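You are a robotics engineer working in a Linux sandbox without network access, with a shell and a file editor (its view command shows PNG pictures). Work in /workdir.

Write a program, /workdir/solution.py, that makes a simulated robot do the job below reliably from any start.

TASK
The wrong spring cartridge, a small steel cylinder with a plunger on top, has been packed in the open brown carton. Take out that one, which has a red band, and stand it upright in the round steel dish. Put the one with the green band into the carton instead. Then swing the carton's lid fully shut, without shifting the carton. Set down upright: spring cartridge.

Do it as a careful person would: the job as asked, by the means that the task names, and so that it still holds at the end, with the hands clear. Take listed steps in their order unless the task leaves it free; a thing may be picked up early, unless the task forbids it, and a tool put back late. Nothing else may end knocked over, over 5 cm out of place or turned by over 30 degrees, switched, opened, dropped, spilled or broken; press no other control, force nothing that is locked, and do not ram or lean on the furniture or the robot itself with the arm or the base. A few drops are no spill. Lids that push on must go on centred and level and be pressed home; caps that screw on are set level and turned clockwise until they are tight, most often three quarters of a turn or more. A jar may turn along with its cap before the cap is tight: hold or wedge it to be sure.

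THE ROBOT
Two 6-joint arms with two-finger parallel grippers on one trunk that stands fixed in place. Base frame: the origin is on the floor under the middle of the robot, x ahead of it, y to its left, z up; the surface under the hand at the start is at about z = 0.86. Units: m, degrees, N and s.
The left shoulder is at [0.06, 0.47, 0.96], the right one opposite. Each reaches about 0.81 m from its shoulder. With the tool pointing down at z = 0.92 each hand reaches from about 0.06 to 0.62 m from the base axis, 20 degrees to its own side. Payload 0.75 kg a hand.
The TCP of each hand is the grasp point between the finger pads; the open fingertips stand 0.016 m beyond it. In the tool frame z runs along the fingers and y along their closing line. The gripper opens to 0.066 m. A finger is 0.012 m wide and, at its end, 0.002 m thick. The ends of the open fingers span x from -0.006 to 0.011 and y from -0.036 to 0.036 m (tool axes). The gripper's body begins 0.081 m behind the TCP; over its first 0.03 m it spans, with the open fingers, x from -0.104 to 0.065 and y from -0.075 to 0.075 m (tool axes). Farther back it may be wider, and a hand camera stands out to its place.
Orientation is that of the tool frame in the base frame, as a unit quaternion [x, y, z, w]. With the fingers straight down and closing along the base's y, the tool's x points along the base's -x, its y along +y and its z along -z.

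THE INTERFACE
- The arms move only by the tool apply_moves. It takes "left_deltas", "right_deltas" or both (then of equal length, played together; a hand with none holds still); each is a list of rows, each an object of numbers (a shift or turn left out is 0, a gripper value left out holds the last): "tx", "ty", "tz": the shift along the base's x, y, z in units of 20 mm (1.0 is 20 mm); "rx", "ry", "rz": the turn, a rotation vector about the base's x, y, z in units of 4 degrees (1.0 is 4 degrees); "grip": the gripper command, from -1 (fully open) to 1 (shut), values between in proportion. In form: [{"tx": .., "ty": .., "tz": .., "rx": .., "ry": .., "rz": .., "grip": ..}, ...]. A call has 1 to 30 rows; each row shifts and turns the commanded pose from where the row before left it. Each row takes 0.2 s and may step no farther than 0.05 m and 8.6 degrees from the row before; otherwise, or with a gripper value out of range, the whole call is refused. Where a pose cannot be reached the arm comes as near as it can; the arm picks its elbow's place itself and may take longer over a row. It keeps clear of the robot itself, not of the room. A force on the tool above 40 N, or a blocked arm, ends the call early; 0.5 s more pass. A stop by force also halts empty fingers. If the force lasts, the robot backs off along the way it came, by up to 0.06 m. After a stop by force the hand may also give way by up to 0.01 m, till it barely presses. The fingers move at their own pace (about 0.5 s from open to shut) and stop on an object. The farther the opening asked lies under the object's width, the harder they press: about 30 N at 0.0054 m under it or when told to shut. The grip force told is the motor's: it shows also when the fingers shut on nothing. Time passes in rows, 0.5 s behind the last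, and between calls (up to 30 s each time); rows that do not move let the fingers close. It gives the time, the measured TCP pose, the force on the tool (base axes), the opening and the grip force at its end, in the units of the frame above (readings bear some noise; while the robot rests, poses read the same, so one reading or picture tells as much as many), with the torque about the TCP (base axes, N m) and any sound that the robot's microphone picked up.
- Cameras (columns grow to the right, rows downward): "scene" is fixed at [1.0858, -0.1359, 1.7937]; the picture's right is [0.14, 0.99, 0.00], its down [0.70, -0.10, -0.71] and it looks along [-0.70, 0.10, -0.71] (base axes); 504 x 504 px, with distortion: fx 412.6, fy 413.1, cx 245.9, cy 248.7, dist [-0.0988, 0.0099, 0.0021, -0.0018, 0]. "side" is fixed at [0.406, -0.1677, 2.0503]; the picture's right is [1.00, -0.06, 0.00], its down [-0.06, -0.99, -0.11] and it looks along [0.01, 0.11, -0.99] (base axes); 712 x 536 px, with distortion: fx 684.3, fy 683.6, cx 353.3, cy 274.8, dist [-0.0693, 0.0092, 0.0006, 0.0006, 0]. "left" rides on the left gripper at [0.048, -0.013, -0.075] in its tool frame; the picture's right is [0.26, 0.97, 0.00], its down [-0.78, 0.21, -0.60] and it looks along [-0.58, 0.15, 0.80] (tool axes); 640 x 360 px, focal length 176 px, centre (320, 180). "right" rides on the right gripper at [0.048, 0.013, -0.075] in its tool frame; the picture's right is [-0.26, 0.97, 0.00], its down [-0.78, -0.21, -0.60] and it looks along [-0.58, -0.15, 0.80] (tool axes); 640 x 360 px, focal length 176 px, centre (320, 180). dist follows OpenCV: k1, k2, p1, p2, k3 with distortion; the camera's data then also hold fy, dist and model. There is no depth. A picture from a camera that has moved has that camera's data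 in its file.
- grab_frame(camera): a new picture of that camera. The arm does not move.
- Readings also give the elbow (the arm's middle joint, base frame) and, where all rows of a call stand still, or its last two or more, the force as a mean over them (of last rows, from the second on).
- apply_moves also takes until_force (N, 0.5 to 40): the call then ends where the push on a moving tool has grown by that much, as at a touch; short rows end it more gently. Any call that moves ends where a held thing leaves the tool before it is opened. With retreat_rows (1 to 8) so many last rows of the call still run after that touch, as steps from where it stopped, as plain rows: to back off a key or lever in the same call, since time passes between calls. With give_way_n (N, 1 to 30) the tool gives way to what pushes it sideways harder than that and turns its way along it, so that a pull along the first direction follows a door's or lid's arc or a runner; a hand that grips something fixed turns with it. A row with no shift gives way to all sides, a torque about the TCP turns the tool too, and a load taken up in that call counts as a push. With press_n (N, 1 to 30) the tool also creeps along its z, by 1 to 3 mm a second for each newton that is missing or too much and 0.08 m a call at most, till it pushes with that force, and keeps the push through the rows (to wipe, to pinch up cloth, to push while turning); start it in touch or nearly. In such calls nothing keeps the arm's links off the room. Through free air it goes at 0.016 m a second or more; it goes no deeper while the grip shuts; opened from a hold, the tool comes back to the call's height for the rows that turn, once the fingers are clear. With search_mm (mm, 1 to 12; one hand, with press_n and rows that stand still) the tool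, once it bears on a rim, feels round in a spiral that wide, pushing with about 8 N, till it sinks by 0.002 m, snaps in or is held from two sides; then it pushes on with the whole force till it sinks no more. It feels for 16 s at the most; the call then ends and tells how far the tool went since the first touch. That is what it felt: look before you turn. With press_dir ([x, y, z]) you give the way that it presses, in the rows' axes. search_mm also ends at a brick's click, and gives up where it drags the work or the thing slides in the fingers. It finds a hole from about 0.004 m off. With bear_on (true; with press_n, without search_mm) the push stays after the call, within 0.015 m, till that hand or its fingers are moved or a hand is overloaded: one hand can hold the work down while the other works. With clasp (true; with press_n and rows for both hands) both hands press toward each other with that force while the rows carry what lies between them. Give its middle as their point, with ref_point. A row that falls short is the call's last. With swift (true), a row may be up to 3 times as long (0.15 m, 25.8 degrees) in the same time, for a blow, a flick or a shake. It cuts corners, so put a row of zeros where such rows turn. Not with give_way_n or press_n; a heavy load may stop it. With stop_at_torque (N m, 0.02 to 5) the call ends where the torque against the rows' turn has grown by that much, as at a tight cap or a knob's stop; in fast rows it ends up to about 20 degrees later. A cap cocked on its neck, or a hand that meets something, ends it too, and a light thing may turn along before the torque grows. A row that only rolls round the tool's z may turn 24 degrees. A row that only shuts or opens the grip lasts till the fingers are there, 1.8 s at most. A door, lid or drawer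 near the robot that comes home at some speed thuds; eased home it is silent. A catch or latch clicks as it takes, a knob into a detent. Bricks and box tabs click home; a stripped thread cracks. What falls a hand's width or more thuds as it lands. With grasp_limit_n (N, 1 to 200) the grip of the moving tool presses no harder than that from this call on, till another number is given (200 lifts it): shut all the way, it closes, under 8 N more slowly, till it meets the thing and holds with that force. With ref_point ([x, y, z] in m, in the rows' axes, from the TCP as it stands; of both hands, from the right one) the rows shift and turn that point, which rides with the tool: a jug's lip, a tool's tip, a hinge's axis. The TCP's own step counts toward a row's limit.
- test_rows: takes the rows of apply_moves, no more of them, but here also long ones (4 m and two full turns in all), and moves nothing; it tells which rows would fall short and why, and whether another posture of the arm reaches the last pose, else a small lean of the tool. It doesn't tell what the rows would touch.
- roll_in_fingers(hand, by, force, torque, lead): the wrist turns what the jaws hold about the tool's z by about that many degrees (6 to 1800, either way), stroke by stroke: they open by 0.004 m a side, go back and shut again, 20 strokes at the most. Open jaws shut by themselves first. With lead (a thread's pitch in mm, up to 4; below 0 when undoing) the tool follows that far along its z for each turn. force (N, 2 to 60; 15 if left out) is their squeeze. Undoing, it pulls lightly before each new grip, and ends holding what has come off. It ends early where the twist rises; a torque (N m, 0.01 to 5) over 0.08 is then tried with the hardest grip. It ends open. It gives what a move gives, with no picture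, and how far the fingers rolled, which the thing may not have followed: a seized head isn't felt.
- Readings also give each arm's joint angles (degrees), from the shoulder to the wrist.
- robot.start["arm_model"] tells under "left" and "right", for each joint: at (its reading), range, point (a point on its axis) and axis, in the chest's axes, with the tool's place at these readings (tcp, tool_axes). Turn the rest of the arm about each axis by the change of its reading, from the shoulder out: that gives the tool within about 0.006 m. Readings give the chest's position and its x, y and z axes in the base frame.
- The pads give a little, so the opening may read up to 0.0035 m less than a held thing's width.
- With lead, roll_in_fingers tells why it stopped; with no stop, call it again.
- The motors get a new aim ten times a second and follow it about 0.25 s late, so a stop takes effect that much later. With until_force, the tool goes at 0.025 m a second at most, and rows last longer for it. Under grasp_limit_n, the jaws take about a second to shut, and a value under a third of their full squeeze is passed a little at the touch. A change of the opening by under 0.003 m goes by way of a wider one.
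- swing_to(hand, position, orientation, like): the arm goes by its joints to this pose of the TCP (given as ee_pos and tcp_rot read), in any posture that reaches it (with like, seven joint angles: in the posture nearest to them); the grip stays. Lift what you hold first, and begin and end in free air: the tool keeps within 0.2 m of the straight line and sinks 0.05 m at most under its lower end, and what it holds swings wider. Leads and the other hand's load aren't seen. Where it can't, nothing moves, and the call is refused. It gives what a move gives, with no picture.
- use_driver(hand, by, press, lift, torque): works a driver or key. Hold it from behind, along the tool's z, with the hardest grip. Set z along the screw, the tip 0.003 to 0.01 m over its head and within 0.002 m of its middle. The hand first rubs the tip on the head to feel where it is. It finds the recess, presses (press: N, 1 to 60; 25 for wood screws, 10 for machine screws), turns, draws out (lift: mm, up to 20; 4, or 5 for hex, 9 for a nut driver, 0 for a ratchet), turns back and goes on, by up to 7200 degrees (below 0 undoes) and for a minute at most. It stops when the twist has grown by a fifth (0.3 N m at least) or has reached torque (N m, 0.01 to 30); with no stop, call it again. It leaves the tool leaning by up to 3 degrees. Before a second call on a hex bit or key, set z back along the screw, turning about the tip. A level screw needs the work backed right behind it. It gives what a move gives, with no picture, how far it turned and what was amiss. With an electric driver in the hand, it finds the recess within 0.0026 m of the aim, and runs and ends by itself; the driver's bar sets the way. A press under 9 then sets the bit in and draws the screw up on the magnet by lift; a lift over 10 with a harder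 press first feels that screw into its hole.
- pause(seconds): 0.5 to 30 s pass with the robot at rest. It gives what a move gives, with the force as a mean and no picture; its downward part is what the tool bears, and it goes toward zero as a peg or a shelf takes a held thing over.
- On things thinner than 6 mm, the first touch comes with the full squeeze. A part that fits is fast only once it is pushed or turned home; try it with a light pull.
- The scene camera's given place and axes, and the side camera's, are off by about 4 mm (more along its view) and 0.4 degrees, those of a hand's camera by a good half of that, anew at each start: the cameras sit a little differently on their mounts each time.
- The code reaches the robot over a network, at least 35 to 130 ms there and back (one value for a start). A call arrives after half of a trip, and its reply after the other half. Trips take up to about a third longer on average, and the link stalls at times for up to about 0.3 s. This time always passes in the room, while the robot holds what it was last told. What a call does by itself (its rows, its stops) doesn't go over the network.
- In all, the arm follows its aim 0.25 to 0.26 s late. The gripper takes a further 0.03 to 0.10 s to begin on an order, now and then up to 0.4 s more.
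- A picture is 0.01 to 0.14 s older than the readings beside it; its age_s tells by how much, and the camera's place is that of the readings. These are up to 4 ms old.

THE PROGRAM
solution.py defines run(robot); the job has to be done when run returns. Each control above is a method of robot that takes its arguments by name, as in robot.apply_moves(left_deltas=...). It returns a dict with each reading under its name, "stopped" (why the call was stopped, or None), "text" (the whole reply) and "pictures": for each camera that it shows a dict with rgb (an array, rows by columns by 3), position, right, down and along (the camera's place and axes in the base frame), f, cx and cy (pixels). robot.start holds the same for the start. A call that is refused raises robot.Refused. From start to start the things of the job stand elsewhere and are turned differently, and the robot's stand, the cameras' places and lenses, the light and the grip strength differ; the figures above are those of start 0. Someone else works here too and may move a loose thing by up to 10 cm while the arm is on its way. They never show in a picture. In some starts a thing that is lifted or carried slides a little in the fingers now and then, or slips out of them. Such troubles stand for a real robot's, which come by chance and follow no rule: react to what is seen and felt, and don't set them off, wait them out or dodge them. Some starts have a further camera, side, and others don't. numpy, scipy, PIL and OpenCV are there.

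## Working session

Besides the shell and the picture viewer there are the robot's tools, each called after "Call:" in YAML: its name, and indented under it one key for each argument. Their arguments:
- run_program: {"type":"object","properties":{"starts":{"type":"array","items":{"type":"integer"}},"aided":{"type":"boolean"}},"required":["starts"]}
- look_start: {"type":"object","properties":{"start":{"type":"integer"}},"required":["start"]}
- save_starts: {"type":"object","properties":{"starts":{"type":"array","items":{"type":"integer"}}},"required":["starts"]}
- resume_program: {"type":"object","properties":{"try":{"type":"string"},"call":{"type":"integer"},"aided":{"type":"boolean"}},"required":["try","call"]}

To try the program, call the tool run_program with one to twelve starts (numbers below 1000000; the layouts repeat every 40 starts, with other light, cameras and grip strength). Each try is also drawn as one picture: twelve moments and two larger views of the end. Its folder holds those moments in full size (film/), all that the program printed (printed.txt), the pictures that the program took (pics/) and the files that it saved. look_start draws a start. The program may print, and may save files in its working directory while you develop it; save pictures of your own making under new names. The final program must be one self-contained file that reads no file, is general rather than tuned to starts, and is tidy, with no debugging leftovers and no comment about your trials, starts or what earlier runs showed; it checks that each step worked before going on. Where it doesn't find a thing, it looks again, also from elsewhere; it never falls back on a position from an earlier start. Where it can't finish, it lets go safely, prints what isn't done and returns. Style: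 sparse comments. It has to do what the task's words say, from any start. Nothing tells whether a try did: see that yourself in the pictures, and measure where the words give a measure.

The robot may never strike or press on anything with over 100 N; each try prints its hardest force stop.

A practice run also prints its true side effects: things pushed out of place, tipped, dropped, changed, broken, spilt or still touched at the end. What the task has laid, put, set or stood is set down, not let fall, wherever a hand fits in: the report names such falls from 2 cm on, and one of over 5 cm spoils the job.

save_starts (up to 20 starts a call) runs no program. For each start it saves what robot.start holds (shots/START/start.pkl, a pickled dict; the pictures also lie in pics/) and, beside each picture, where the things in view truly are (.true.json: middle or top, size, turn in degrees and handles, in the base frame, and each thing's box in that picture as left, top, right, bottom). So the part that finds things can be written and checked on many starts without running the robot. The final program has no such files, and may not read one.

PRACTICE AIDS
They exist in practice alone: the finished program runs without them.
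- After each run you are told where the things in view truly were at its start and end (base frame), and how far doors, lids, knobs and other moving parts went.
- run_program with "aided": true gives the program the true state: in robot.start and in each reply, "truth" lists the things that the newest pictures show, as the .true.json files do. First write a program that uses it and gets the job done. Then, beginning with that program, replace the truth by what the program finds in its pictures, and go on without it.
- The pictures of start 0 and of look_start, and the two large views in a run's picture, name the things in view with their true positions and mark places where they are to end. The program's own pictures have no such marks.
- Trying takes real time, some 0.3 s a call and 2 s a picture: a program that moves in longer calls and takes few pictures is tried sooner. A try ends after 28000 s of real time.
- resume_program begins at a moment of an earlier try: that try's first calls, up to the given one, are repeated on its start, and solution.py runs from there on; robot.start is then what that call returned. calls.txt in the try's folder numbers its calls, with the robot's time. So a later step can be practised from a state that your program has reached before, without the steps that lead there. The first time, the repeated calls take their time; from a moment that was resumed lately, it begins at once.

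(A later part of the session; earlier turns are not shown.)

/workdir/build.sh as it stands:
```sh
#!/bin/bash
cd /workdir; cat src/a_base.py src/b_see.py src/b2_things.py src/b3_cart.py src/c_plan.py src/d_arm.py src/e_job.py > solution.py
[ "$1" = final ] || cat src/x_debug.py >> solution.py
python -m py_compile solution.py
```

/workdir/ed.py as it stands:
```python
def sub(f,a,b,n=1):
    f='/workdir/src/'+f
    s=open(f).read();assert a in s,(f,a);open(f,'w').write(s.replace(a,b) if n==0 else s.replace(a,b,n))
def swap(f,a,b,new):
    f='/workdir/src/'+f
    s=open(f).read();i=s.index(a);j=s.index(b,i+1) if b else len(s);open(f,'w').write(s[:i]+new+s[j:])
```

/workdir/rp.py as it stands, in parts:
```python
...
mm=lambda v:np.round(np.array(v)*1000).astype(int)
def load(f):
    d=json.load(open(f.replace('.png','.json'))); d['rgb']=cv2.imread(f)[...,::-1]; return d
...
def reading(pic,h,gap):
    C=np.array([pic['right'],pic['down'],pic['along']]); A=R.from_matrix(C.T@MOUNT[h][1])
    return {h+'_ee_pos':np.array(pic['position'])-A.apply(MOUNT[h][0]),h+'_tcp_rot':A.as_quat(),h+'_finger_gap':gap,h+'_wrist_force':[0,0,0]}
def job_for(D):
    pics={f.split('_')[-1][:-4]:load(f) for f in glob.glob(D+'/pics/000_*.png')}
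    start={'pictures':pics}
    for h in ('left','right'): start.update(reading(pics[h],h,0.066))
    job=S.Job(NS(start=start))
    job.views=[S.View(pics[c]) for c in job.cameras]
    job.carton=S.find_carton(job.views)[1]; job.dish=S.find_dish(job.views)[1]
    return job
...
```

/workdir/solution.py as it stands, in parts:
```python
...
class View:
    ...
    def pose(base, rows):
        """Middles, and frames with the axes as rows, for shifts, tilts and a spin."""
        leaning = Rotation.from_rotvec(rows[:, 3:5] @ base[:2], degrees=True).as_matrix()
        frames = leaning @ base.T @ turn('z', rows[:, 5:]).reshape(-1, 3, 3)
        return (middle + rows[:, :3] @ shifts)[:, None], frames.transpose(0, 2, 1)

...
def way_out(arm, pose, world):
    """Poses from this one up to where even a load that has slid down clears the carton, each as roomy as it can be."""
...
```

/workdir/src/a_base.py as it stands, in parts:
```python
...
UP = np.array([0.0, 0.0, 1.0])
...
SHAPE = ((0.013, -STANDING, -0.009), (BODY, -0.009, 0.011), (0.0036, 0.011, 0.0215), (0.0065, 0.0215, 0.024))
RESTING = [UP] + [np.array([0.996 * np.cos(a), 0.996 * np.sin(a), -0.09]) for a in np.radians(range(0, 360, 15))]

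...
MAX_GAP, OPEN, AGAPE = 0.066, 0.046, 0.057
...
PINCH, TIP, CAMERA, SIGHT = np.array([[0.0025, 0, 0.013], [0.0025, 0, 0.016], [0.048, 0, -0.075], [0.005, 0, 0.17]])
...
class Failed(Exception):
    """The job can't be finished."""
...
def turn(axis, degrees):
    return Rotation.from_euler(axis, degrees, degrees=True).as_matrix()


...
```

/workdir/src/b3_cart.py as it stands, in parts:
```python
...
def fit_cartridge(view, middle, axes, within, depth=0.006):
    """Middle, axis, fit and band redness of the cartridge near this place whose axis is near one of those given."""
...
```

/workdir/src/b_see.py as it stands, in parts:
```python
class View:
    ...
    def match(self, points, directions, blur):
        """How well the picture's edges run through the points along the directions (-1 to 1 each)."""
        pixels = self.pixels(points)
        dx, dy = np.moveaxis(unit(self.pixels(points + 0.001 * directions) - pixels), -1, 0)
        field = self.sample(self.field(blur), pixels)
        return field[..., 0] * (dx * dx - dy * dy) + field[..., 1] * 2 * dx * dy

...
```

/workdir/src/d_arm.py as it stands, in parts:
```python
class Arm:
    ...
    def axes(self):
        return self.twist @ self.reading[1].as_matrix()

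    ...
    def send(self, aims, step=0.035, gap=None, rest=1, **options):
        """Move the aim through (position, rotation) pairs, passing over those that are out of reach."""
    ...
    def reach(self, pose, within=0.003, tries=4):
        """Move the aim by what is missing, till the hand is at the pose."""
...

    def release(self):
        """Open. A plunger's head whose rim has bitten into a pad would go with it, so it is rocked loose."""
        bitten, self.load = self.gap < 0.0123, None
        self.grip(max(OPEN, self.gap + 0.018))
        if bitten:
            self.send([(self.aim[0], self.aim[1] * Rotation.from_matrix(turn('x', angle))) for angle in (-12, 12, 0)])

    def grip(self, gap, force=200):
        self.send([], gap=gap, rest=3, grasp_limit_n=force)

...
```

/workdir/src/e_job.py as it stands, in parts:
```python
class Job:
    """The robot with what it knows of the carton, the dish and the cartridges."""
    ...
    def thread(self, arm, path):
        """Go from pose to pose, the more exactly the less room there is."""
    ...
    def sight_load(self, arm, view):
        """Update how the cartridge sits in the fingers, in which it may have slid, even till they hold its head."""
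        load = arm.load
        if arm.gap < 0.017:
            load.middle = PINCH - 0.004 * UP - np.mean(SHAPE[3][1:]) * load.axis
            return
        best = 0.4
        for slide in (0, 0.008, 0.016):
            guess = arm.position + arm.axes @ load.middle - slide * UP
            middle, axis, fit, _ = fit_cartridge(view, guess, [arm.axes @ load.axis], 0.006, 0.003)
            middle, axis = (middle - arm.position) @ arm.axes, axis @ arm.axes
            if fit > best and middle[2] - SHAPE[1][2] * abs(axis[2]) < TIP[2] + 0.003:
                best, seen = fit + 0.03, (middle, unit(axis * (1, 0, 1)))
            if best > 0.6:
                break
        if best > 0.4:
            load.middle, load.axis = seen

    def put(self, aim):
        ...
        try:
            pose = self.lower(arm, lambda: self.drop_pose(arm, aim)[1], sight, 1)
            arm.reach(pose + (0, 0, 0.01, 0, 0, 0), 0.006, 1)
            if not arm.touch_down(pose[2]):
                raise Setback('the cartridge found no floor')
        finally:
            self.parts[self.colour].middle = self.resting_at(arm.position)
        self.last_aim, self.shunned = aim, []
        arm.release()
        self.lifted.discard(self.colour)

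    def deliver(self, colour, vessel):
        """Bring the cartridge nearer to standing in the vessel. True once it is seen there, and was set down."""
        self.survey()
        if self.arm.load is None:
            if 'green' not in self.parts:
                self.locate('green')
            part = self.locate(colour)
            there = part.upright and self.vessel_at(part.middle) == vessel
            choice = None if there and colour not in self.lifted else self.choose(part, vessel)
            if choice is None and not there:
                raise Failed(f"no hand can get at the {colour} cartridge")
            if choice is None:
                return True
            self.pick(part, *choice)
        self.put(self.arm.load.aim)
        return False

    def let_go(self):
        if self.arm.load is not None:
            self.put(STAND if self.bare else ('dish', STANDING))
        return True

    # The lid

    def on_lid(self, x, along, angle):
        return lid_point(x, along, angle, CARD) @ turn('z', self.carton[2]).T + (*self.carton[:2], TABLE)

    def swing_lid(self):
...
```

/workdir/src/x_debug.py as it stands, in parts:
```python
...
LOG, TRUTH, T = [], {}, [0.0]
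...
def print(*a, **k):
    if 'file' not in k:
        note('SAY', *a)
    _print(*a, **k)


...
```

View /workdir/runs/059_start712/film.png

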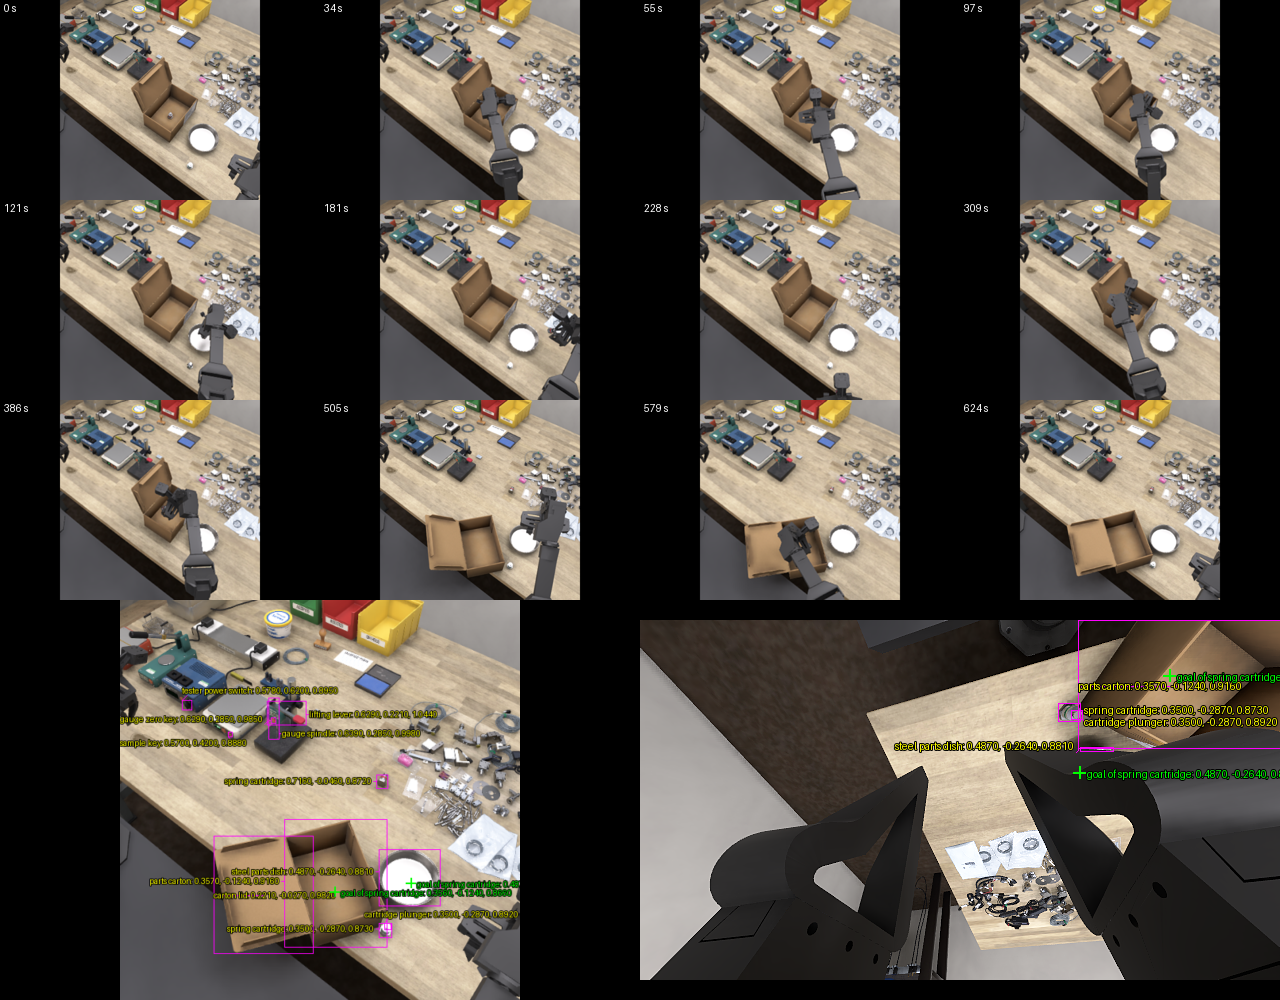

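View /workdir/v/a.png

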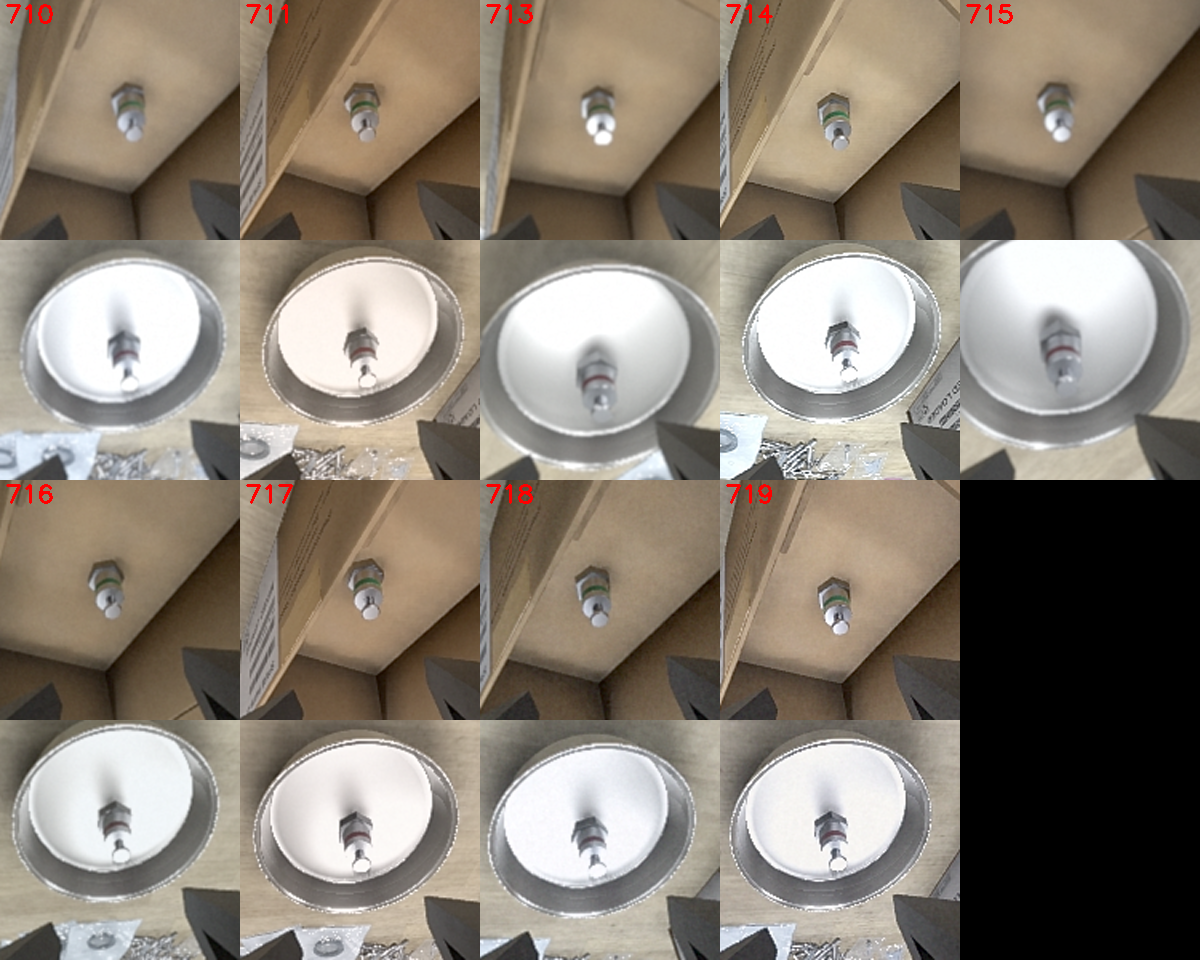

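```bash
cd /workdir && python - <<'E'
import cv2,numpy as np
D='runs/059_start712/pics/'
ims=[]
for n in (66,94,111,114,166,184,205,223,249,252,259,277):
    im=cv2.imread(f'{D}{n:03d}_right.png')[0:330,130:570]; im=cv2.resize(((im/255)**0.7*255).astype(np.uint8),(320,240),interpolation=cv2.INTER_AREA)
    cv2.putText(im,str(n),(5,22),0,0.8,(0,0,255),2); ims.append(im)
cv2.imwrite('v/a.png',np.vstack([np.hstack(ims[i:i+4]) for i in range(0,12,4)]))
E
sed -n 76,92p runs/059_start712/calls.txt | awk '{printf "%s:%s%s ", $1,$2,substr($4,1,1)}'
```

```text
76:122.4g 77:123.6a 78:124.6a 79:125.6a 80:126.6a 81:127.6a 82:128.6a 83:129.6a 84:131.0a 85:133.2a 86:134.4a 87:137.9a 88:138.0g 89:138.2g 90:142.9a 91:143.0g 92:150.9a 
```

View /workdir/v/a.png

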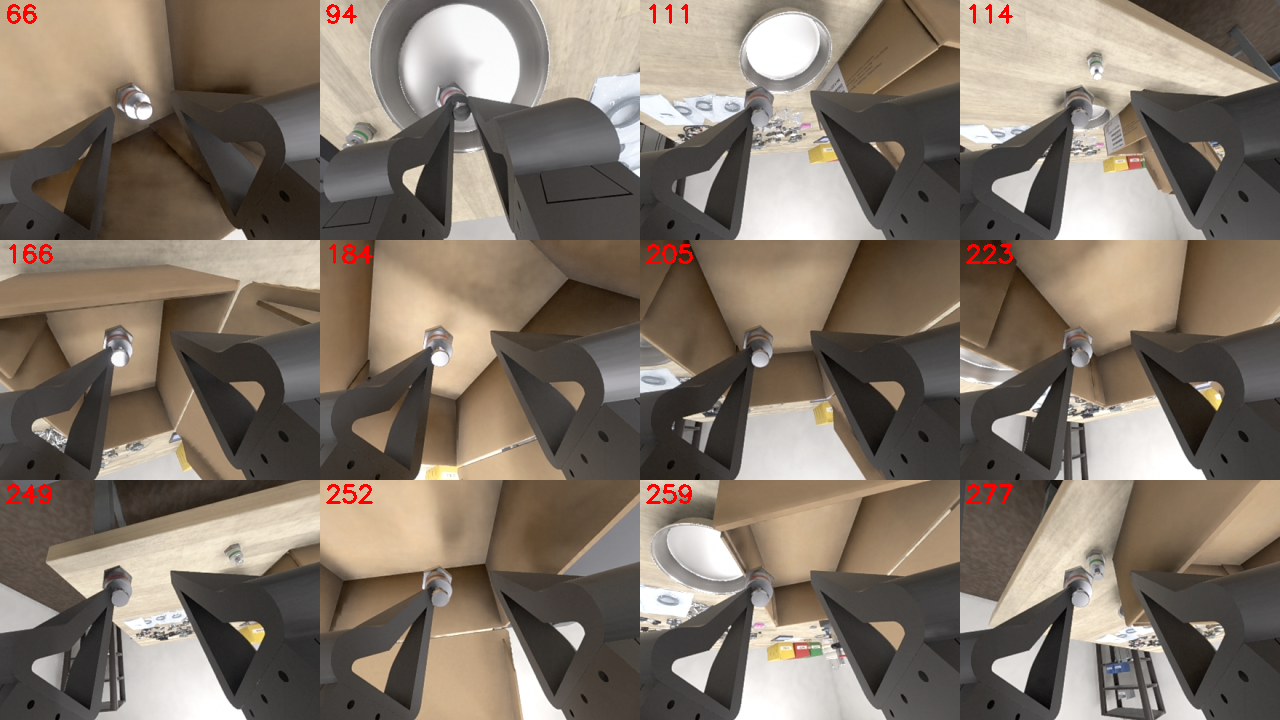

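```bash
cd /workdir && cat src/y_exp.py; python - <<'E'
import glob,re,ast
# head holds in the debug runs: gap while holding, and what the cartridge did afterwards
for f in sorted(glob.glob('runs/0[3-5]*/moves.txt')):
    gaps=[]
    for l in open(f):
        m=re.match(r'(\d+) ([\d.]+) (\w+) (\d+) \[(.*?)\] ([\d.e-]+) ([\d.e-]+)',l)
        if m: gaps.append((int(m[1]),float(m[6]),float(m[7])))
    out=[f'{a[0]}:{a[1]*1000:.1f}/{a[2]:.0f}' for a,b in zip(gaps,gaps[1:]) if 0.005<a[1]<0.017 and b[1]>0.03]
    if out: print(f[5:17],*out,end='; ')
E
```

```text
ROUNDS = 3


def grab(job):
    job.survey()
    if job.arm.load is None:
        if 'green' not in job.parts: job.locate('green')
        part = job.locate('red')
        job.pick(part, *job.choose(part, 'dish'))
    job.thread(job.arm, way_out(job.arm, job.arm.pose, job)[1:])
    return True


def drop(job, rng):
    arm = job.arm
    off = rng.choice([-1, 1], 2) * [(0.09, 0.055), (0.09, rng.uniform(0, 0.055)), (rng.uniform(0.03, 0.09), 0.055)][rng.integers(3)]
    spot = np.r_[job.carton[:2] + off, TABLE + HIGH + 0.035]
    held = stance(arm.load.axis)
    yaw = rng.uniform(-100, 160)
    pose = roomiest(arm, job, trials(arm, [spot]), arm.load.middle, lambda r: -1e-4 * np.minimum(np.abs(r[:, 4] - held), 60) + 5e-5 * np.abs(r[:, 3] - yaw))[1]
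    job.travel(arm, pose + (0, 0, 0.03, 0, 0, 0))
    arm.reach(pose)
    arm.load = None
    arm.grip(OPEN)
    note('DROP')
    job.parts['red'].middle = job.resting_at(job.carton)
    return True


def _run(robot):
    job = Job(robot)
    job.survey()
    rng = np.random.default_rng(int(1e7 * abs(job.dish[0])))
    for k in range(ROUNDS):
        if not persist(lambda: grab(job), 4) or not persist(lambda: drop(job, rng), 1): break
        t0, seen = T[0], []
        def step():
            try:
                job.deliver('red', 'dish')
            finally:
                seen.append(job.parts['red'])
            return True
        ok = persist(step, 8)
        print('ROUND', k, ok, 'tries', len(seen), 'time %.0f' % (T[0] - t0), job.last_aim, TRUTH['carton'], TRUTH['lid'], TRUTH['parts'])
        if not ok: break
    else:
        persist(lambda: job.deliver('red', 'dish'), 8)
    job.rest()
030_start112 86:12.7/32; 030_start114 135:11.4/26; 030_start129 269:13.0/26; 034_start139 96:12.7/29; 038_start22/ 275:12.8/33; 038_start6/m 50:12.7/31; 044_start640 41:12.7/30; 044_start646 91:12.9/32; 051_start641 77:12.8/33; 052_start641 124:12.8/33; 052_start645 109:12.9/24; 
```

```bash
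cd /workdir && cat > src/z_raw.py <<'E'
import numpy as np, cv2
from scipy.spatial.transform import Rotation
def go(robot, rows, tag='', **k):
    r = robot.apply_moves(right_deltas=rows, **k)
    print(tag, np.round(np.array(r['right_ee_pos']) * 1000), r['right_finger_gap'], r['right_gripper_force'], r['right_wrist_force'], r['stopped'])
    return r
def look(robot, name):
    r = robot.grab_frame(camera='right')
    cv2.imwrite(name + '.png', np.asarray(r['pictures']['right']['rgb'])[..., 2::-1])
    print('  ', name, [(np.round(np.array(t['centre']) * 1000).tolist(), t['tilt']) for t in r.get('truth', []) if t['name'] == 'spring cartridge' and t['centre'][0] > 0.42])
Z = [{'tx': 0.0}]
def grip(gap): return [{'grip': 1 - 2 * gap / 0.066}] + Z * 2
E
cat src/z_raw.py > solution.py; cat >> solution.py <<'E'
def run(robot):
    s = robot.start
    print('start', s['right_ee_pos'], s['right_finger_gap'], np.round(Rotation.from_quat(s['right_tcp_rot']).as_matrix()[:, 2], 2))
    look(robot, 'a')
    for i in range(7): go(robot, [{'tz': -0.125}] + Z, 'sink')
    look(robot, 'b')
    go(robot, grip(0.046), 'open')
    look(robot, 'c')
    go(robot, [{'tz': 0.75}] * 3 + Z, 'rise')
    look(robot, 'd')
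E
```

```text
(no output)
```

Call:
resume_program:
  try: "059_start712"
  call: 76
  aided: true

```text
start 712: the program ran to its end; ended at 133 s after 13 calls; force stops 0; side effects: spring cartridge is still touched; spring cartridge plunger is still touched; picture: runs/060_start712/film.png
truly, at the start (base frame, m): spring cartridge middle [0.5, -0.049, 0.876], turned -90.0 degrees; dish top [0.489, -0.256, 0.874], turned -136.0 degrees; spring cartridge middle [0.339, -0.278, 0.873], turned -117.0 degrees; parts carton middle [0.5, -0.05, 0.916], turned 0.0 degrees; carton lid middle [0.5, 0.061, 1.054], turned to 110.1 degrees (shut 0.0, open 175.0); cartridge plunger middle [0.339, -0.278, 0.892], slid to -0.0 (shut 0.0, open 0.009); tare key middle [0.57, 0.446, 0.888], slid to -0.0 (shut 0.0, open 0.002); sample key middle [0.57, 0.42, 0.888], slid to -0.0 (shut 0.0, open 0.002); steel parts dish middle [0.489, -0.256, 0.881], turned -136.0 degrees; tester power switch middle [0.578, 0.62, 0.895], turned to -35.0 degrees (shut -35.0, open 35.0); gauge zero key middle [0.629, 0.285, 0.985], slid to -0.0 (shut 0.0, open 0.002); gauge spindle middle [0.639, 0.285, 0.998], slid to -0.0 (shut 0.0, open 0.03); lifting lever middle [0.629, 0.221, 1.044], turned to 0.0 degrees (shut 0.0, open 30.0); carton tuck flap middle [0.5, 0.077, 1.128], turned to -4.0 degrees (shut -4.0, open 35.0)
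truly, at the end (base frame, m): spring cartridge middle [0.465, -0.259, 0.916], turned -94.0 degrees; dish top [0.489, -0.256, 0.874], turned -136.0 degrees; spring cartridge middle [0.339, -0.278, 0.873], turned -117.0 degrees; parts carton middle [0.5, -0.05, 0.916], turned 0.0 degrees; carton lid middle [0.5, 0.061, 1.054], turned to 110.1 degrees (shut 0.0, open 175.0); cartridge plunger middle [0.469, -0.259, 0.935], slid to -0.0 (shut 0.0, open 0.009); steel parts dish middle [0.489, -0.256, 0.881], turned -136.0 degrees; cartridge plunger middle [0.339, -0.278, 0.892], slid to -0.0 (shut 0.0, open 0.009); bagged timing belt middle [0.666, -0.358, 0.867], turned -11.0 degrees; short adjusting bolt middle [0.69, -0.29, 0.863], turned -112.0 degrees; hex spring post middle [0.696, -0.296, 0.863], turned -109.0 degrees; long adjusting screw middle [0.708, -0.256, 0.866], turned -33.0 degrees; socket screw middle [0.702, -0.29, 0.865], turned 71.0 degrees; short adjusting bolt middle [0.708, -0.264, 0.864], turned -25.0 degrees; socket screw middle [0.702, -0.299, 0.862], turned 82.0 degrees; socket screw middle [0.707, -0.302, 0.862], turned 83.0 degrees
truly, parts that move: carton lid turns from 0 (shut) to 175 (open) degrees: 110.1 at the start, 110.1 to 110.1 on the way, 110.1 at the end; cartridge plunger slides from 0 (shut) to 9 (open) mm: -0 at the start, -0 to -0 on the way, -0 at the end; tare key slides from 0 (shut) to 2 (open) mm: -0 at the start, -0 to -0 on the way, -0 at the end; sample key slides from 0 (shut) to 2 (open) mm: -0 at the start, -0 to -0 on the way, -0 at the end; tester power switch turns from -35 (shut) to 35 (open) degrees: -35 at the start, -35 to -35 on the way, -35 at the end; gauge zero key slides from 0 (shut) to 2 (open) mm: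 -0 at the start, -0 to -0 on the way, -0 at the end; gauge spindle slides from 0 (shut) to 30 (open) mm: -0 at the start, -0 to -0 on the way, -0 at the end; lifting lever turns from 0 (shut) to 30 (open) degrees: 0 at the start, 0 to 0 on the way, 0 at the end
start [0.4891, -0.2616, 0.9386] 0.0125 [-0.01  0.02 -1.  ]
   a [([483.0, -258.0, 908.0], 16)]
sink [ 490. -261.  936.] 0.0125 28.0 [3.5, 2.7, 5.3] None
sink [ 489. -262.  934.] 0.0125 27.8 [2.9, 1.6, 6.1] None
sink [ 490. -261.  931.] 0.0125 28.2 [3.9, 2.7, 4.9] None
sink [ 490. -261.  928.] 0.0125 28.2 [2.4, 0.2, 5.1] None
sink [ 489. -262.  926.] 0.0125 27.9 [3.9, 3.2, 6.0] None
sink [ 490. -261.  923.] 0.0125 28.1 [3.3, 2.4, 6.0] None
sink [ 489. -262.  921.] 0.0125 27.7 [6.6, 2.8, 7.5] None
   b [([483.0, -258.0, 891.0], 16)]
open [ 490. -262.  920.] 0.0455 0.3 [2.7, 2.4, 6.8] None
   c [([468.0, -257.0, 890.0], 11)]
rise [ 487. -263.  946.] 0.0455 0.1 [-6.0, -2.6, -8.4] None
   d [([465.0, -259.0, 916.0], 12)]
```

```bash
cd /workdir && cat src/z_raw.py > solution.py; cat >> solution.py <<'E'
def run(robot):
    s = robot.start
    print('start', s['right_ee_pos'], s['right_finger_gap'])
    x = Rotation.from_quat(s['right_tcp_rot']).as_matrix()[:, 0]
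    def rock(angle):
        n = int(np.ceil(abs(angle) / 8))
        return [dict(zip(('rx', 'ry', 'rz'), (x * angle / 4 / n).tolist()))] * n
    look(robot, 'a')
    go(robot, grip(0.046), 'open')
    look(robot, 'b')
    go(robot, rock(-12) + rock(24) + rock(-12) + Z, 'rock')
    look(robot, 'c')
    go(robot, [{'tz': 0.75}] * 3 + Z, 'rise')
    look(robot, 'd')
E
```

```text
(no output)
```

Call:
resume_program:
  try: "059_start712"
  call: 83
  aided: true

```text
start 712: the program ran to its end; ended at 135 s after 7 calls; force stops 0; side effects: none; picture: runs/061_start712/film.png
truly, at the start (base frame, m): spring cartridge middle [0.5, -0.049, 0.876], turned -90.0 degrees; dish top [0.489, -0.256, 0.874], turned -136.0 degrees; spring cartridge middle [0.339, -0.278, 0.873], turned -117.0 degrees; parts carton middle [0.5, -0.05, 0.916], turned 0.0 degrees; carton lid middle [0.5, 0.061, 1.054], turned to 110.1 degrees (shut 0.0, open 175.0); cartridge plunger middle [0.339, -0.278, 0.892], slid to -0.0 (shut 0.0, open 0.009); tare key middle [0.57, 0.446, 0.888], slid to -0.0 (shut 0.0, open 0.002); sample key middle [0.57, 0.42, 0.888], slid to -0.0 (shut 0.0, open 0.002); steel parts dish middle [0.489, -0.256, 0.881], turned -136.0 degrees; tester power switch middle [0.578, 0.62, 0.895], turned to -35.0 degrees (shut -35.0, open 35.0); gauge zero key middle [0.629, 0.285, 0.985], slid to -0.0 (shut 0.0, open 0.002); gauge spindle middle [0.639, 0.285, 0.998], slid to -0.0 (shut 0.0, open 0.03); lifting lever middle [0.629, 0.221, 1.044], turned to 0.0 degrees (shut 0.0, open 30.0); carton tuck flap middle [0.5, 0.077, 1.128], turned to -4.0 degrees (shut -4.0, open 35.0)
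truly, at the end (base frame, m): spring cartridge middle [0.475, -0.256, 0.887], turned -93.0 degrees; dish top [0.489, -0.256, 0.874], turned -136.0 degrees; spring cartridge middle [0.339, -0.278, 0.873], turned -117.0 degrees; parts carton middle [0.5, -0.05, 0.916], turned 0.0 degrees; carton lid middle [0.5, 0.061, 1.054], turned to 110.1 degrees (shut 0.0, open 175.0); cartridge plunger middle [0.475, -0.256, 0.906], slid to -0.0 (shut 0.0, open 0.009); steel parts dish middle [0.489, -0.256, 0.881], turned -136.0 degrees; cartridge plunger middle [0.339, -0.278, 0.892], slid to -0.0 (shut 0.0, open 0.009); bagged timing belt middle [0.666, -0.358, 0.867], turned -11.0 degrees; short adjusting bolt middle [0.69, -0.29, 0.863], turned -112.0 degrees; hex spring post middle [0.696, -0.296, 0.863], turned -109.0 degrees; long adjusting screw middle [0.708, -0.256, 0.866], turned -33.0 degrees; socket screw middle [0.702, -0.29, 0.865], turned 71.0 degrees; short adjusting bolt middle [0.708, -0.264, 0.864], turned -25.0 degrees; socket screw middle [0.702, -0.299, 0.862], turned 82.0 degrees; socket screw middle [0.707, -0.302, 0.862], turned 83.0 degrees
truly, parts that move: carton lid turns from 0 (shut) to 175 (open) degrees: 110.1 at the start, 110.1 to 110.1 on the way, 110.1 at the end; cartridge plunger slides from 0 (shut) to 9 (open) mm: -0 at the start, -0 to 0.1 on the way, -0 at the end; tare key slides from 0 (shut) to 2 (open) mm: -0 at the start, -0 to -0 on the way, -0 at the end; sample key slides from 0 (shut) to 2 (open) mm: -0 at the start, -0 to -0 on the way, -0 at the end; tester power switch turns from -35 (shut) to 35 (open) degrees: -35 at the start, -35 to -35 on the way, -35 at the end; gauge zero key slides from 0 (shut) to 2 (open) mm: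 -0 at the start, -0 to -0 on the way, -0 at the end; gauge spindle slides from 0 (shut) to 30 (open) mm: -0 at the start, -0 to -0 on the way, -0 at the end; lifting lever turns from 0 (shut) to 30 (open) degrees: 0 at the start, 0 to 0 on the way, 0 at the end
start [0.4903, -0.2605, 0.9208] 0.0125
   a [([484.0, -256.0, 891.0], 15)]
open [ 491. -261.  920.] 0.0455 0.5 [5.4, 2.9, 11.0] None
   b [([471.0, -256.0, 889.0], 7)]
rock [ 489. -260.  917.] 0.0465 2.6 [12.7, 4.7, 15.2] None
   c [([476.0, -255.0, 887.0], 0)]
rise [ 486. -263.  937.] 0.0455 0.1 [-2.2, -0.6, -9.6] None
   d [([475.0, -256.0, 887.0], 0)]
```

```bash
cd /workdir && ./build.sh final && ls runs/060_start712/pics runs/061_start712/pics | grep png | tr '\n' ' '; cat > t_cling.py <<'E'
from rp import *
job=job_for('runs/059_start712'); arm=job.right
def test(D,n):
    view=look(job,D,n,gap=0.0455); out=[]
    axis=np.array([0,0,-1.0])
    for side in (-1,1):
        head=S.PINCH-0.004*S.UP+(0,side*(arm.gap/2-0.0065),0)
        m,a,fit,red=S.fit_cartridge(view,arm.position+arm.axes@(head-0.0228*axis),[arm.axes@axis],0.008,0.003)
        h=(m+0.0228*a-arm.position)@arm.axes
        out.append(f'{fit:.2f} off{mm(h-head)} r{red:+.2f}')
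    print(D[5:8],n,*out,sep=' | ')
for n in (111,114,123,166,184,205,249,277): test('runs/059_start712',n)
for D in ('runs/060_start712','runs/061_start712'):
    ns=sorted(int(f.split('/')[-1][:3]) for f in glob.glob(D+'/pics/*right.png'))
    for n in ns[-2:]: test(D,n)
print('approach pictures, nothing on the fingers')
for n in (21,26,62,66): test('runs/059_start712',n)
E
python t_cling.py
```

```text
095_right.png 096_right.png 105_right.png 107_right.png 109_right.png 106_right.png 108_right.png 110_right.png 112_right.png 059 | 111 | 0.67 off[ 0  0 -4] r+0.25 | 0.16 off[ -4 -13  -1] r+0.00
059 | 114 | 0.67 off[-1  0 -2] r+0.19 | 0.14 off[-8  1 -2] r+0.00
059 | 123 | 0.66 off[-1 -1 -4] r+0.26 | 0.25 off[ 9 -7  0] r+0.00
059 | 166 | 0.74 off[ 0  0 -5] r+0.24 | 0.20 off[ -1 -13  -2] r+0.00
059 | 184 | 0.77 off[-1 -1 -4] r+0.24 | 0.11 off[ -2 -12   0] r+0.00
059 | 205 | 0.73 off[-1  0 -5] r+0.18 | 0.05 off[  5 -15   1] r-0.00
059 | 249 | 0.78 off[-1 -1 -3] r+0.33 | 0.06 off[8 6 1] r+0.00
059 | 277 | 0.73 off[-3  0 -2] r+0.21 | 0.17 off[-5  5 -3] r+0.00
060 | 107 | 0.63 off[-2 -1 -2] r+0.18 | 0.13 off[-2  4 -2] r+0.00
060 | 109 | 0.64 off[-2 -2 -1] r+0.26 | 0.10 off[7 7 1] r+0.00
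061 | 110 | 0.61 off[ 0  2 -3] r+0.21 | 0.15 off[ 9 -7  6] r+0.00
061 | 112 | 0.53 off[ 5  6 10] r+0.14 | 0.11 off[6 7 2] r+0.00
approach pictures, nothing on the fingers
059 | 21 | 0.24 off[15  8  6] r+0.00 | 0.10 off[ 9 -6  4] r-0.00
059 | 26 | 0.03 off[ 4 -4  1] r+0.00 | 0.04 off[-5  3 -3] r+0.00
059 | 62 | 0.32 off[-2 -2  7] r+0.00 | 0.06 off[7 1 3] r+0.00
059 | 66 | 0.69 off[-2 18 -1] r+0.26 | 0.13 off[-6  2 -2] r+0.00
```

```bash
cd /workdir && python - <<'E'
from ed import *
swap('d_arm.py','    def release(self):','    def grip(self','''    def rock(self, angle):
        self.send([(self.aim[0], self.aim[1] * Rotation.from_matrix(turn('x', way * angle))) for way in (-1, 1, 0)])

''')
sub('a_base.py','''RESTING = [UP]''','''HEAD = np.mean(SHAPE[3][1:])
RESTING = [UP]''')
sub('e_job.py','np.mean(SHAPE[3][1:]) * load.axis','HEAD * load.axis')
sub('e_job.py','''        arm.release()
        self.lifted.discard(self.colour)
''','''        self.lifted.discard(self.colour)
        self.release(arm)

    def clings(self, arm, axis):
        """Whether a cartridge with about this axis (tool frame) hangs by its head on one of the open fingers."""
        view, axis = arm.look(), arm.axes @ axis
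        for side in (-1, 1):
            pad = arm.position + arm.axes @ (PINCH + (0, side * (arm.gap / 2 - SHAPE[3][0]), -0.006))
            middle, seen, fit, _ = fit_cartridge(view, pad - HEAD * axis, [axis], 0.008, 0.003)
            if fit > 0.4 and np.linalg.norm(middle + HEAD * seen - pad) < 0.008:
                return True
        return False

    def release(self, arm):
        """Open. A plunger's head whose rim has bitten into a pad would go with it, so it is rocked loose."""
        load, gap, arm.load = arm.load, arm.gap, None
        arm.grip(max(OPEN, gap + 0.018))
        if gap > 0.017:
            return
        low, high = np.r_[arm.position - 0.002 * UP, arm.pose[3:]], way_out(arm, arm.pose, self)[:2][-1]
        for angle in (12 * (gap < 0.0126), 12, 16, 20):
            if angle:
                arm.rock(angle)
            arm.reach(high)
            if not self.clings(arm, load.axis):
                return
            arm.reach(low, 0.002)
        raise Failed('the cartridge sticks to a finger')
''')
E
./build.sh; awk 'length>120' src/[a-e]*.py; sed -i 's/12 \* (gap < 0.0126)/0/' solution.py; cat >> solution.py <<'E'


def _run(robot):
    job = Job(robot)
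    arm = job.right
    arm.mount = np.zeros(3)
    job.carton, job.dish, job.colour = np.array([0.5, -0.05, 0, 110]), np.array([0.489, -0.256]), 'red'
    arm.load = SimpleNamespace(middle=PINCH - 0.004 * UP + HEAD * UP, axis=-UP, aim=None)
    arm.pose = arm.pose + (0, 0, 0.01, 0, 0, 0)
    arm.aim = (arm.reading[0] + 0.003 * UP, arm.reading[1])
    clings = job.clings
    def spy(*a):
        r = clings(*a); print('clings', r, mm(arm.position), TRUTH['parts']); return r
    job.clings = spy
    job.release(arm)
    job.thread(arm, way_out(arm, arm.pose, job)[1:])
    arm.look(); print(TRUTH['parts'])
E
grep -n "^def run\|_run(" solution.py
```

```text
1354:def run(robot):
1530:def run(robot):
1533:        _run(spy)
1544:def _run(robot):
```

Call:
resume_program:
  try: "059_start712"
  call: 83
  aided: true

```text
start 712: the program ran to its end; ended at 150 s after 21 calls; force stops 0; side effects: none; picture: runs/062_start712/film.png
truly, at the start (base frame, m): spring cartridge middle [0.5, -0.049, 0.876], turned -90.0 degrees; dish top [0.489, -0.256, 0.874], turned -136.0 degrees; spring cartridge middle [0.339, -0.278, 0.873], turned -117.0 degrees; parts carton middle [0.5, -0.05, 0.916], turned 0.0 degrees; carton lid middle [0.5, 0.061, 1.054], turned to 110.1 degrees (shut 0.0, open 175.0); cartridge plunger middle [0.339, -0.278, 0.892], slid to -0.0 (shut 0.0, open 0.009); tare key middle [0.57, 0.446, 0.888], slid to -0.0 (shut 0.0, open 0.002); sample key middle [0.57, 0.42, 0.888], slid to -0.0 (shut 0.0, open 0.002); steel parts dish middle [0.489, -0.256, 0.881], turned -136.0 degrees; tester power switch middle [0.578, 0.62, 0.895], turned to -35.0 degrees (shut -35.0, open 35.0); gauge zero key middle [0.629, 0.285, 0.985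], slid to -0.0 (shut 0.0, open 0.002); gauge spindle middle [0.639, 0.285, 0.998], slid to -0.0 (shut 0.0, open 0.03); lifting lever middle [0.629, 0.221, 1.044], turned to 0.0 degrees (shut 0.0, open 30.0); carton tuck flap middle [0.5, 0.077, 1.128], turned to -4.0 degrees (shut -4.0, open 35.0)
truly, at the end (base frame, m): spring cartridge middle [0.482, -0.253, 0.887], turned -93.0 degrees; dish top [0.489, -0.256, 0.874], turned -136.0 degrees; spring cartridge middle [0.339, -0.278, 0.873], turned -117.0 degrees; parts carton middle [0.5, -0.05, 0.916], turned 0.0 degrees; carton lid middle [0.5, 0.061, 1.054], turned to 110.1 degrees (shut 0.0, open 175.0); cartridge plunger middle [0.482, -0.253, 0.906], slid to -0.0 (shut 0.0, open 0.009); steel parts dish middle [0.489, -0.256, 0.881], turned -136.0 degrees; cartridge plunger middle [0.339, -0.278, 0.892], slid to -0.0 (shut 0.0, open 0.009); bagged timing belt middle [0.666, -0.358, 0.867], turned -11.0 degrees; short adjusting bolt middle [0.69, -0.29, 0.863], turned -112.0 degrees; hex spring post middle [0.696, -0.296, 0.863], turned -109.0 degrees; long adjusting screw middle [0.708, -0.256, 0.866], turned -33.0 degrees; socket screw middle [0.702, -0.29, 0.865], turned 71.0 degrees; short adjusting bolt middle [0.708, -0.264, 0.864], turned -25.0 degrees; socket screw middle [0.702, -0.299, 0.862], turned 82.0 degrees; socket screw middle [0.705, -0.278, 0.862], turned 113.0 degrees
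truly, parts that move: carton lid turns from 0 (shut) to 175 (open) degrees: 110.1 at the start, 110.1 to 110.1 on the way, 110.1 at the end; cartridge plunger slides from 0 (shut) to 9 (open) mm: -0 at the start, -0 to 0.1 on the way, -0 at the end; tare key slides from 0 (shut) to 2 (open) mm: -0 at the start, -0 to -0 on the way, -0 at the end; sample key slides from 0 (shut) to 2 (open) mm: -0 at the start, -0 to -0 on the way, -0 at the end; tester power switch turns from -35 (shut) to 35 (open) degrees: -35 at the start, -35 to -35 on the way, -35 at the end; gauge zero key slides from 0 (shut) to 2 (open) mm: -0 at the start, -0 to -0 on the way, -0 at the end; gauge spindle slides from 0 (shut) to 30 (open) mm: -0 at the start, -0 to -0 on the way, -0 at the end; lifting lever turns from 0 (shut) to 30 (open) degrees: 0 at the start, 0 to 0 on the way, 0 at the end
clings True [ 492 -260  948] [([474, -255, 917], 7), ([339, -278, 873], 0)]
clings False [ 491 -260  945] [([482, -253, 887], 0), ([339, -278, 873], 0)]
[([482, -253, 887], 0), ([339, -278, 873], 0)]
```

```bash
cd /workdir && cat build.sh && ./build.sh final && awk 'length>120' solution.py | wc -l && wc -l solution.py && tail -40 solution.py && cp -r src old/src_v36 && cp solution.py old/solution_v36_final.py && ls src
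```

```text
#!/bin/bash
cd /workdir; cat src/a_base.py src/b_see.py src/b2_things.py src/b3_cart.py src/c_plan.py src/d_arm.py src/e_job.py > solution.py
[ "$1" = final ] || cat src/x_debug.py >> solution.py
python -m py_compile solution.py
0
1367 solution.py
        """Bring the lid nearer to shut. True once it is felt and seen to be."""
        if self.carton[3] > 15:
            self.survey()
            self.swing_lid()
            self.sight_lid()
        if self.carton[3] > 15:
            return False
        home = self.press_lid()
        self.sight_lid()
        return home and self.carton[3] == 0


def persist(step, tries):
    """Repeat a step till it reports that it is done. False if it can't be."""
    for _ in range(tries):
        try:
            if step():
                return True
        except Setback as setback:
            print(f'Trying again: {setback}.')
        except Failed as failure:
            print(f'Giving up: {failure}.')
            break
    return False


def run(robot):
    job = Job(robot)
    red = persist(partial(job.deliver, 'red', 'dish'), 30)
    green = red and persist(partial(job.deliver, 'green', 'carton'), 30)
    if green:
        # The red one may have been moved meanwhile.
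        red = persist(partial(job.deliver, 'red', 'dish'), 8)
    empty = persist(job.let_go, 3)
    lid = green and empty and persist(job.shut_lid, 4)
    clear = persist(job.rest, 3)
    checks = {'red cartridge upright in the dish': red, 'green cartridge upright in the carton': green,
              'lid shut': lid, 'hands clear': empty and clear}
    undone = [name for name, done in checks.items() if not done]
    print(f"Not done: {'; '.join(undone)}." if undone else 'Done.')
a_base.py
b2_things.py
b3_cart.py
b_see.py
c_plan.py
d_arm.py
e_job.py
x_debug.py
y_exp.py
z_raw.py
```

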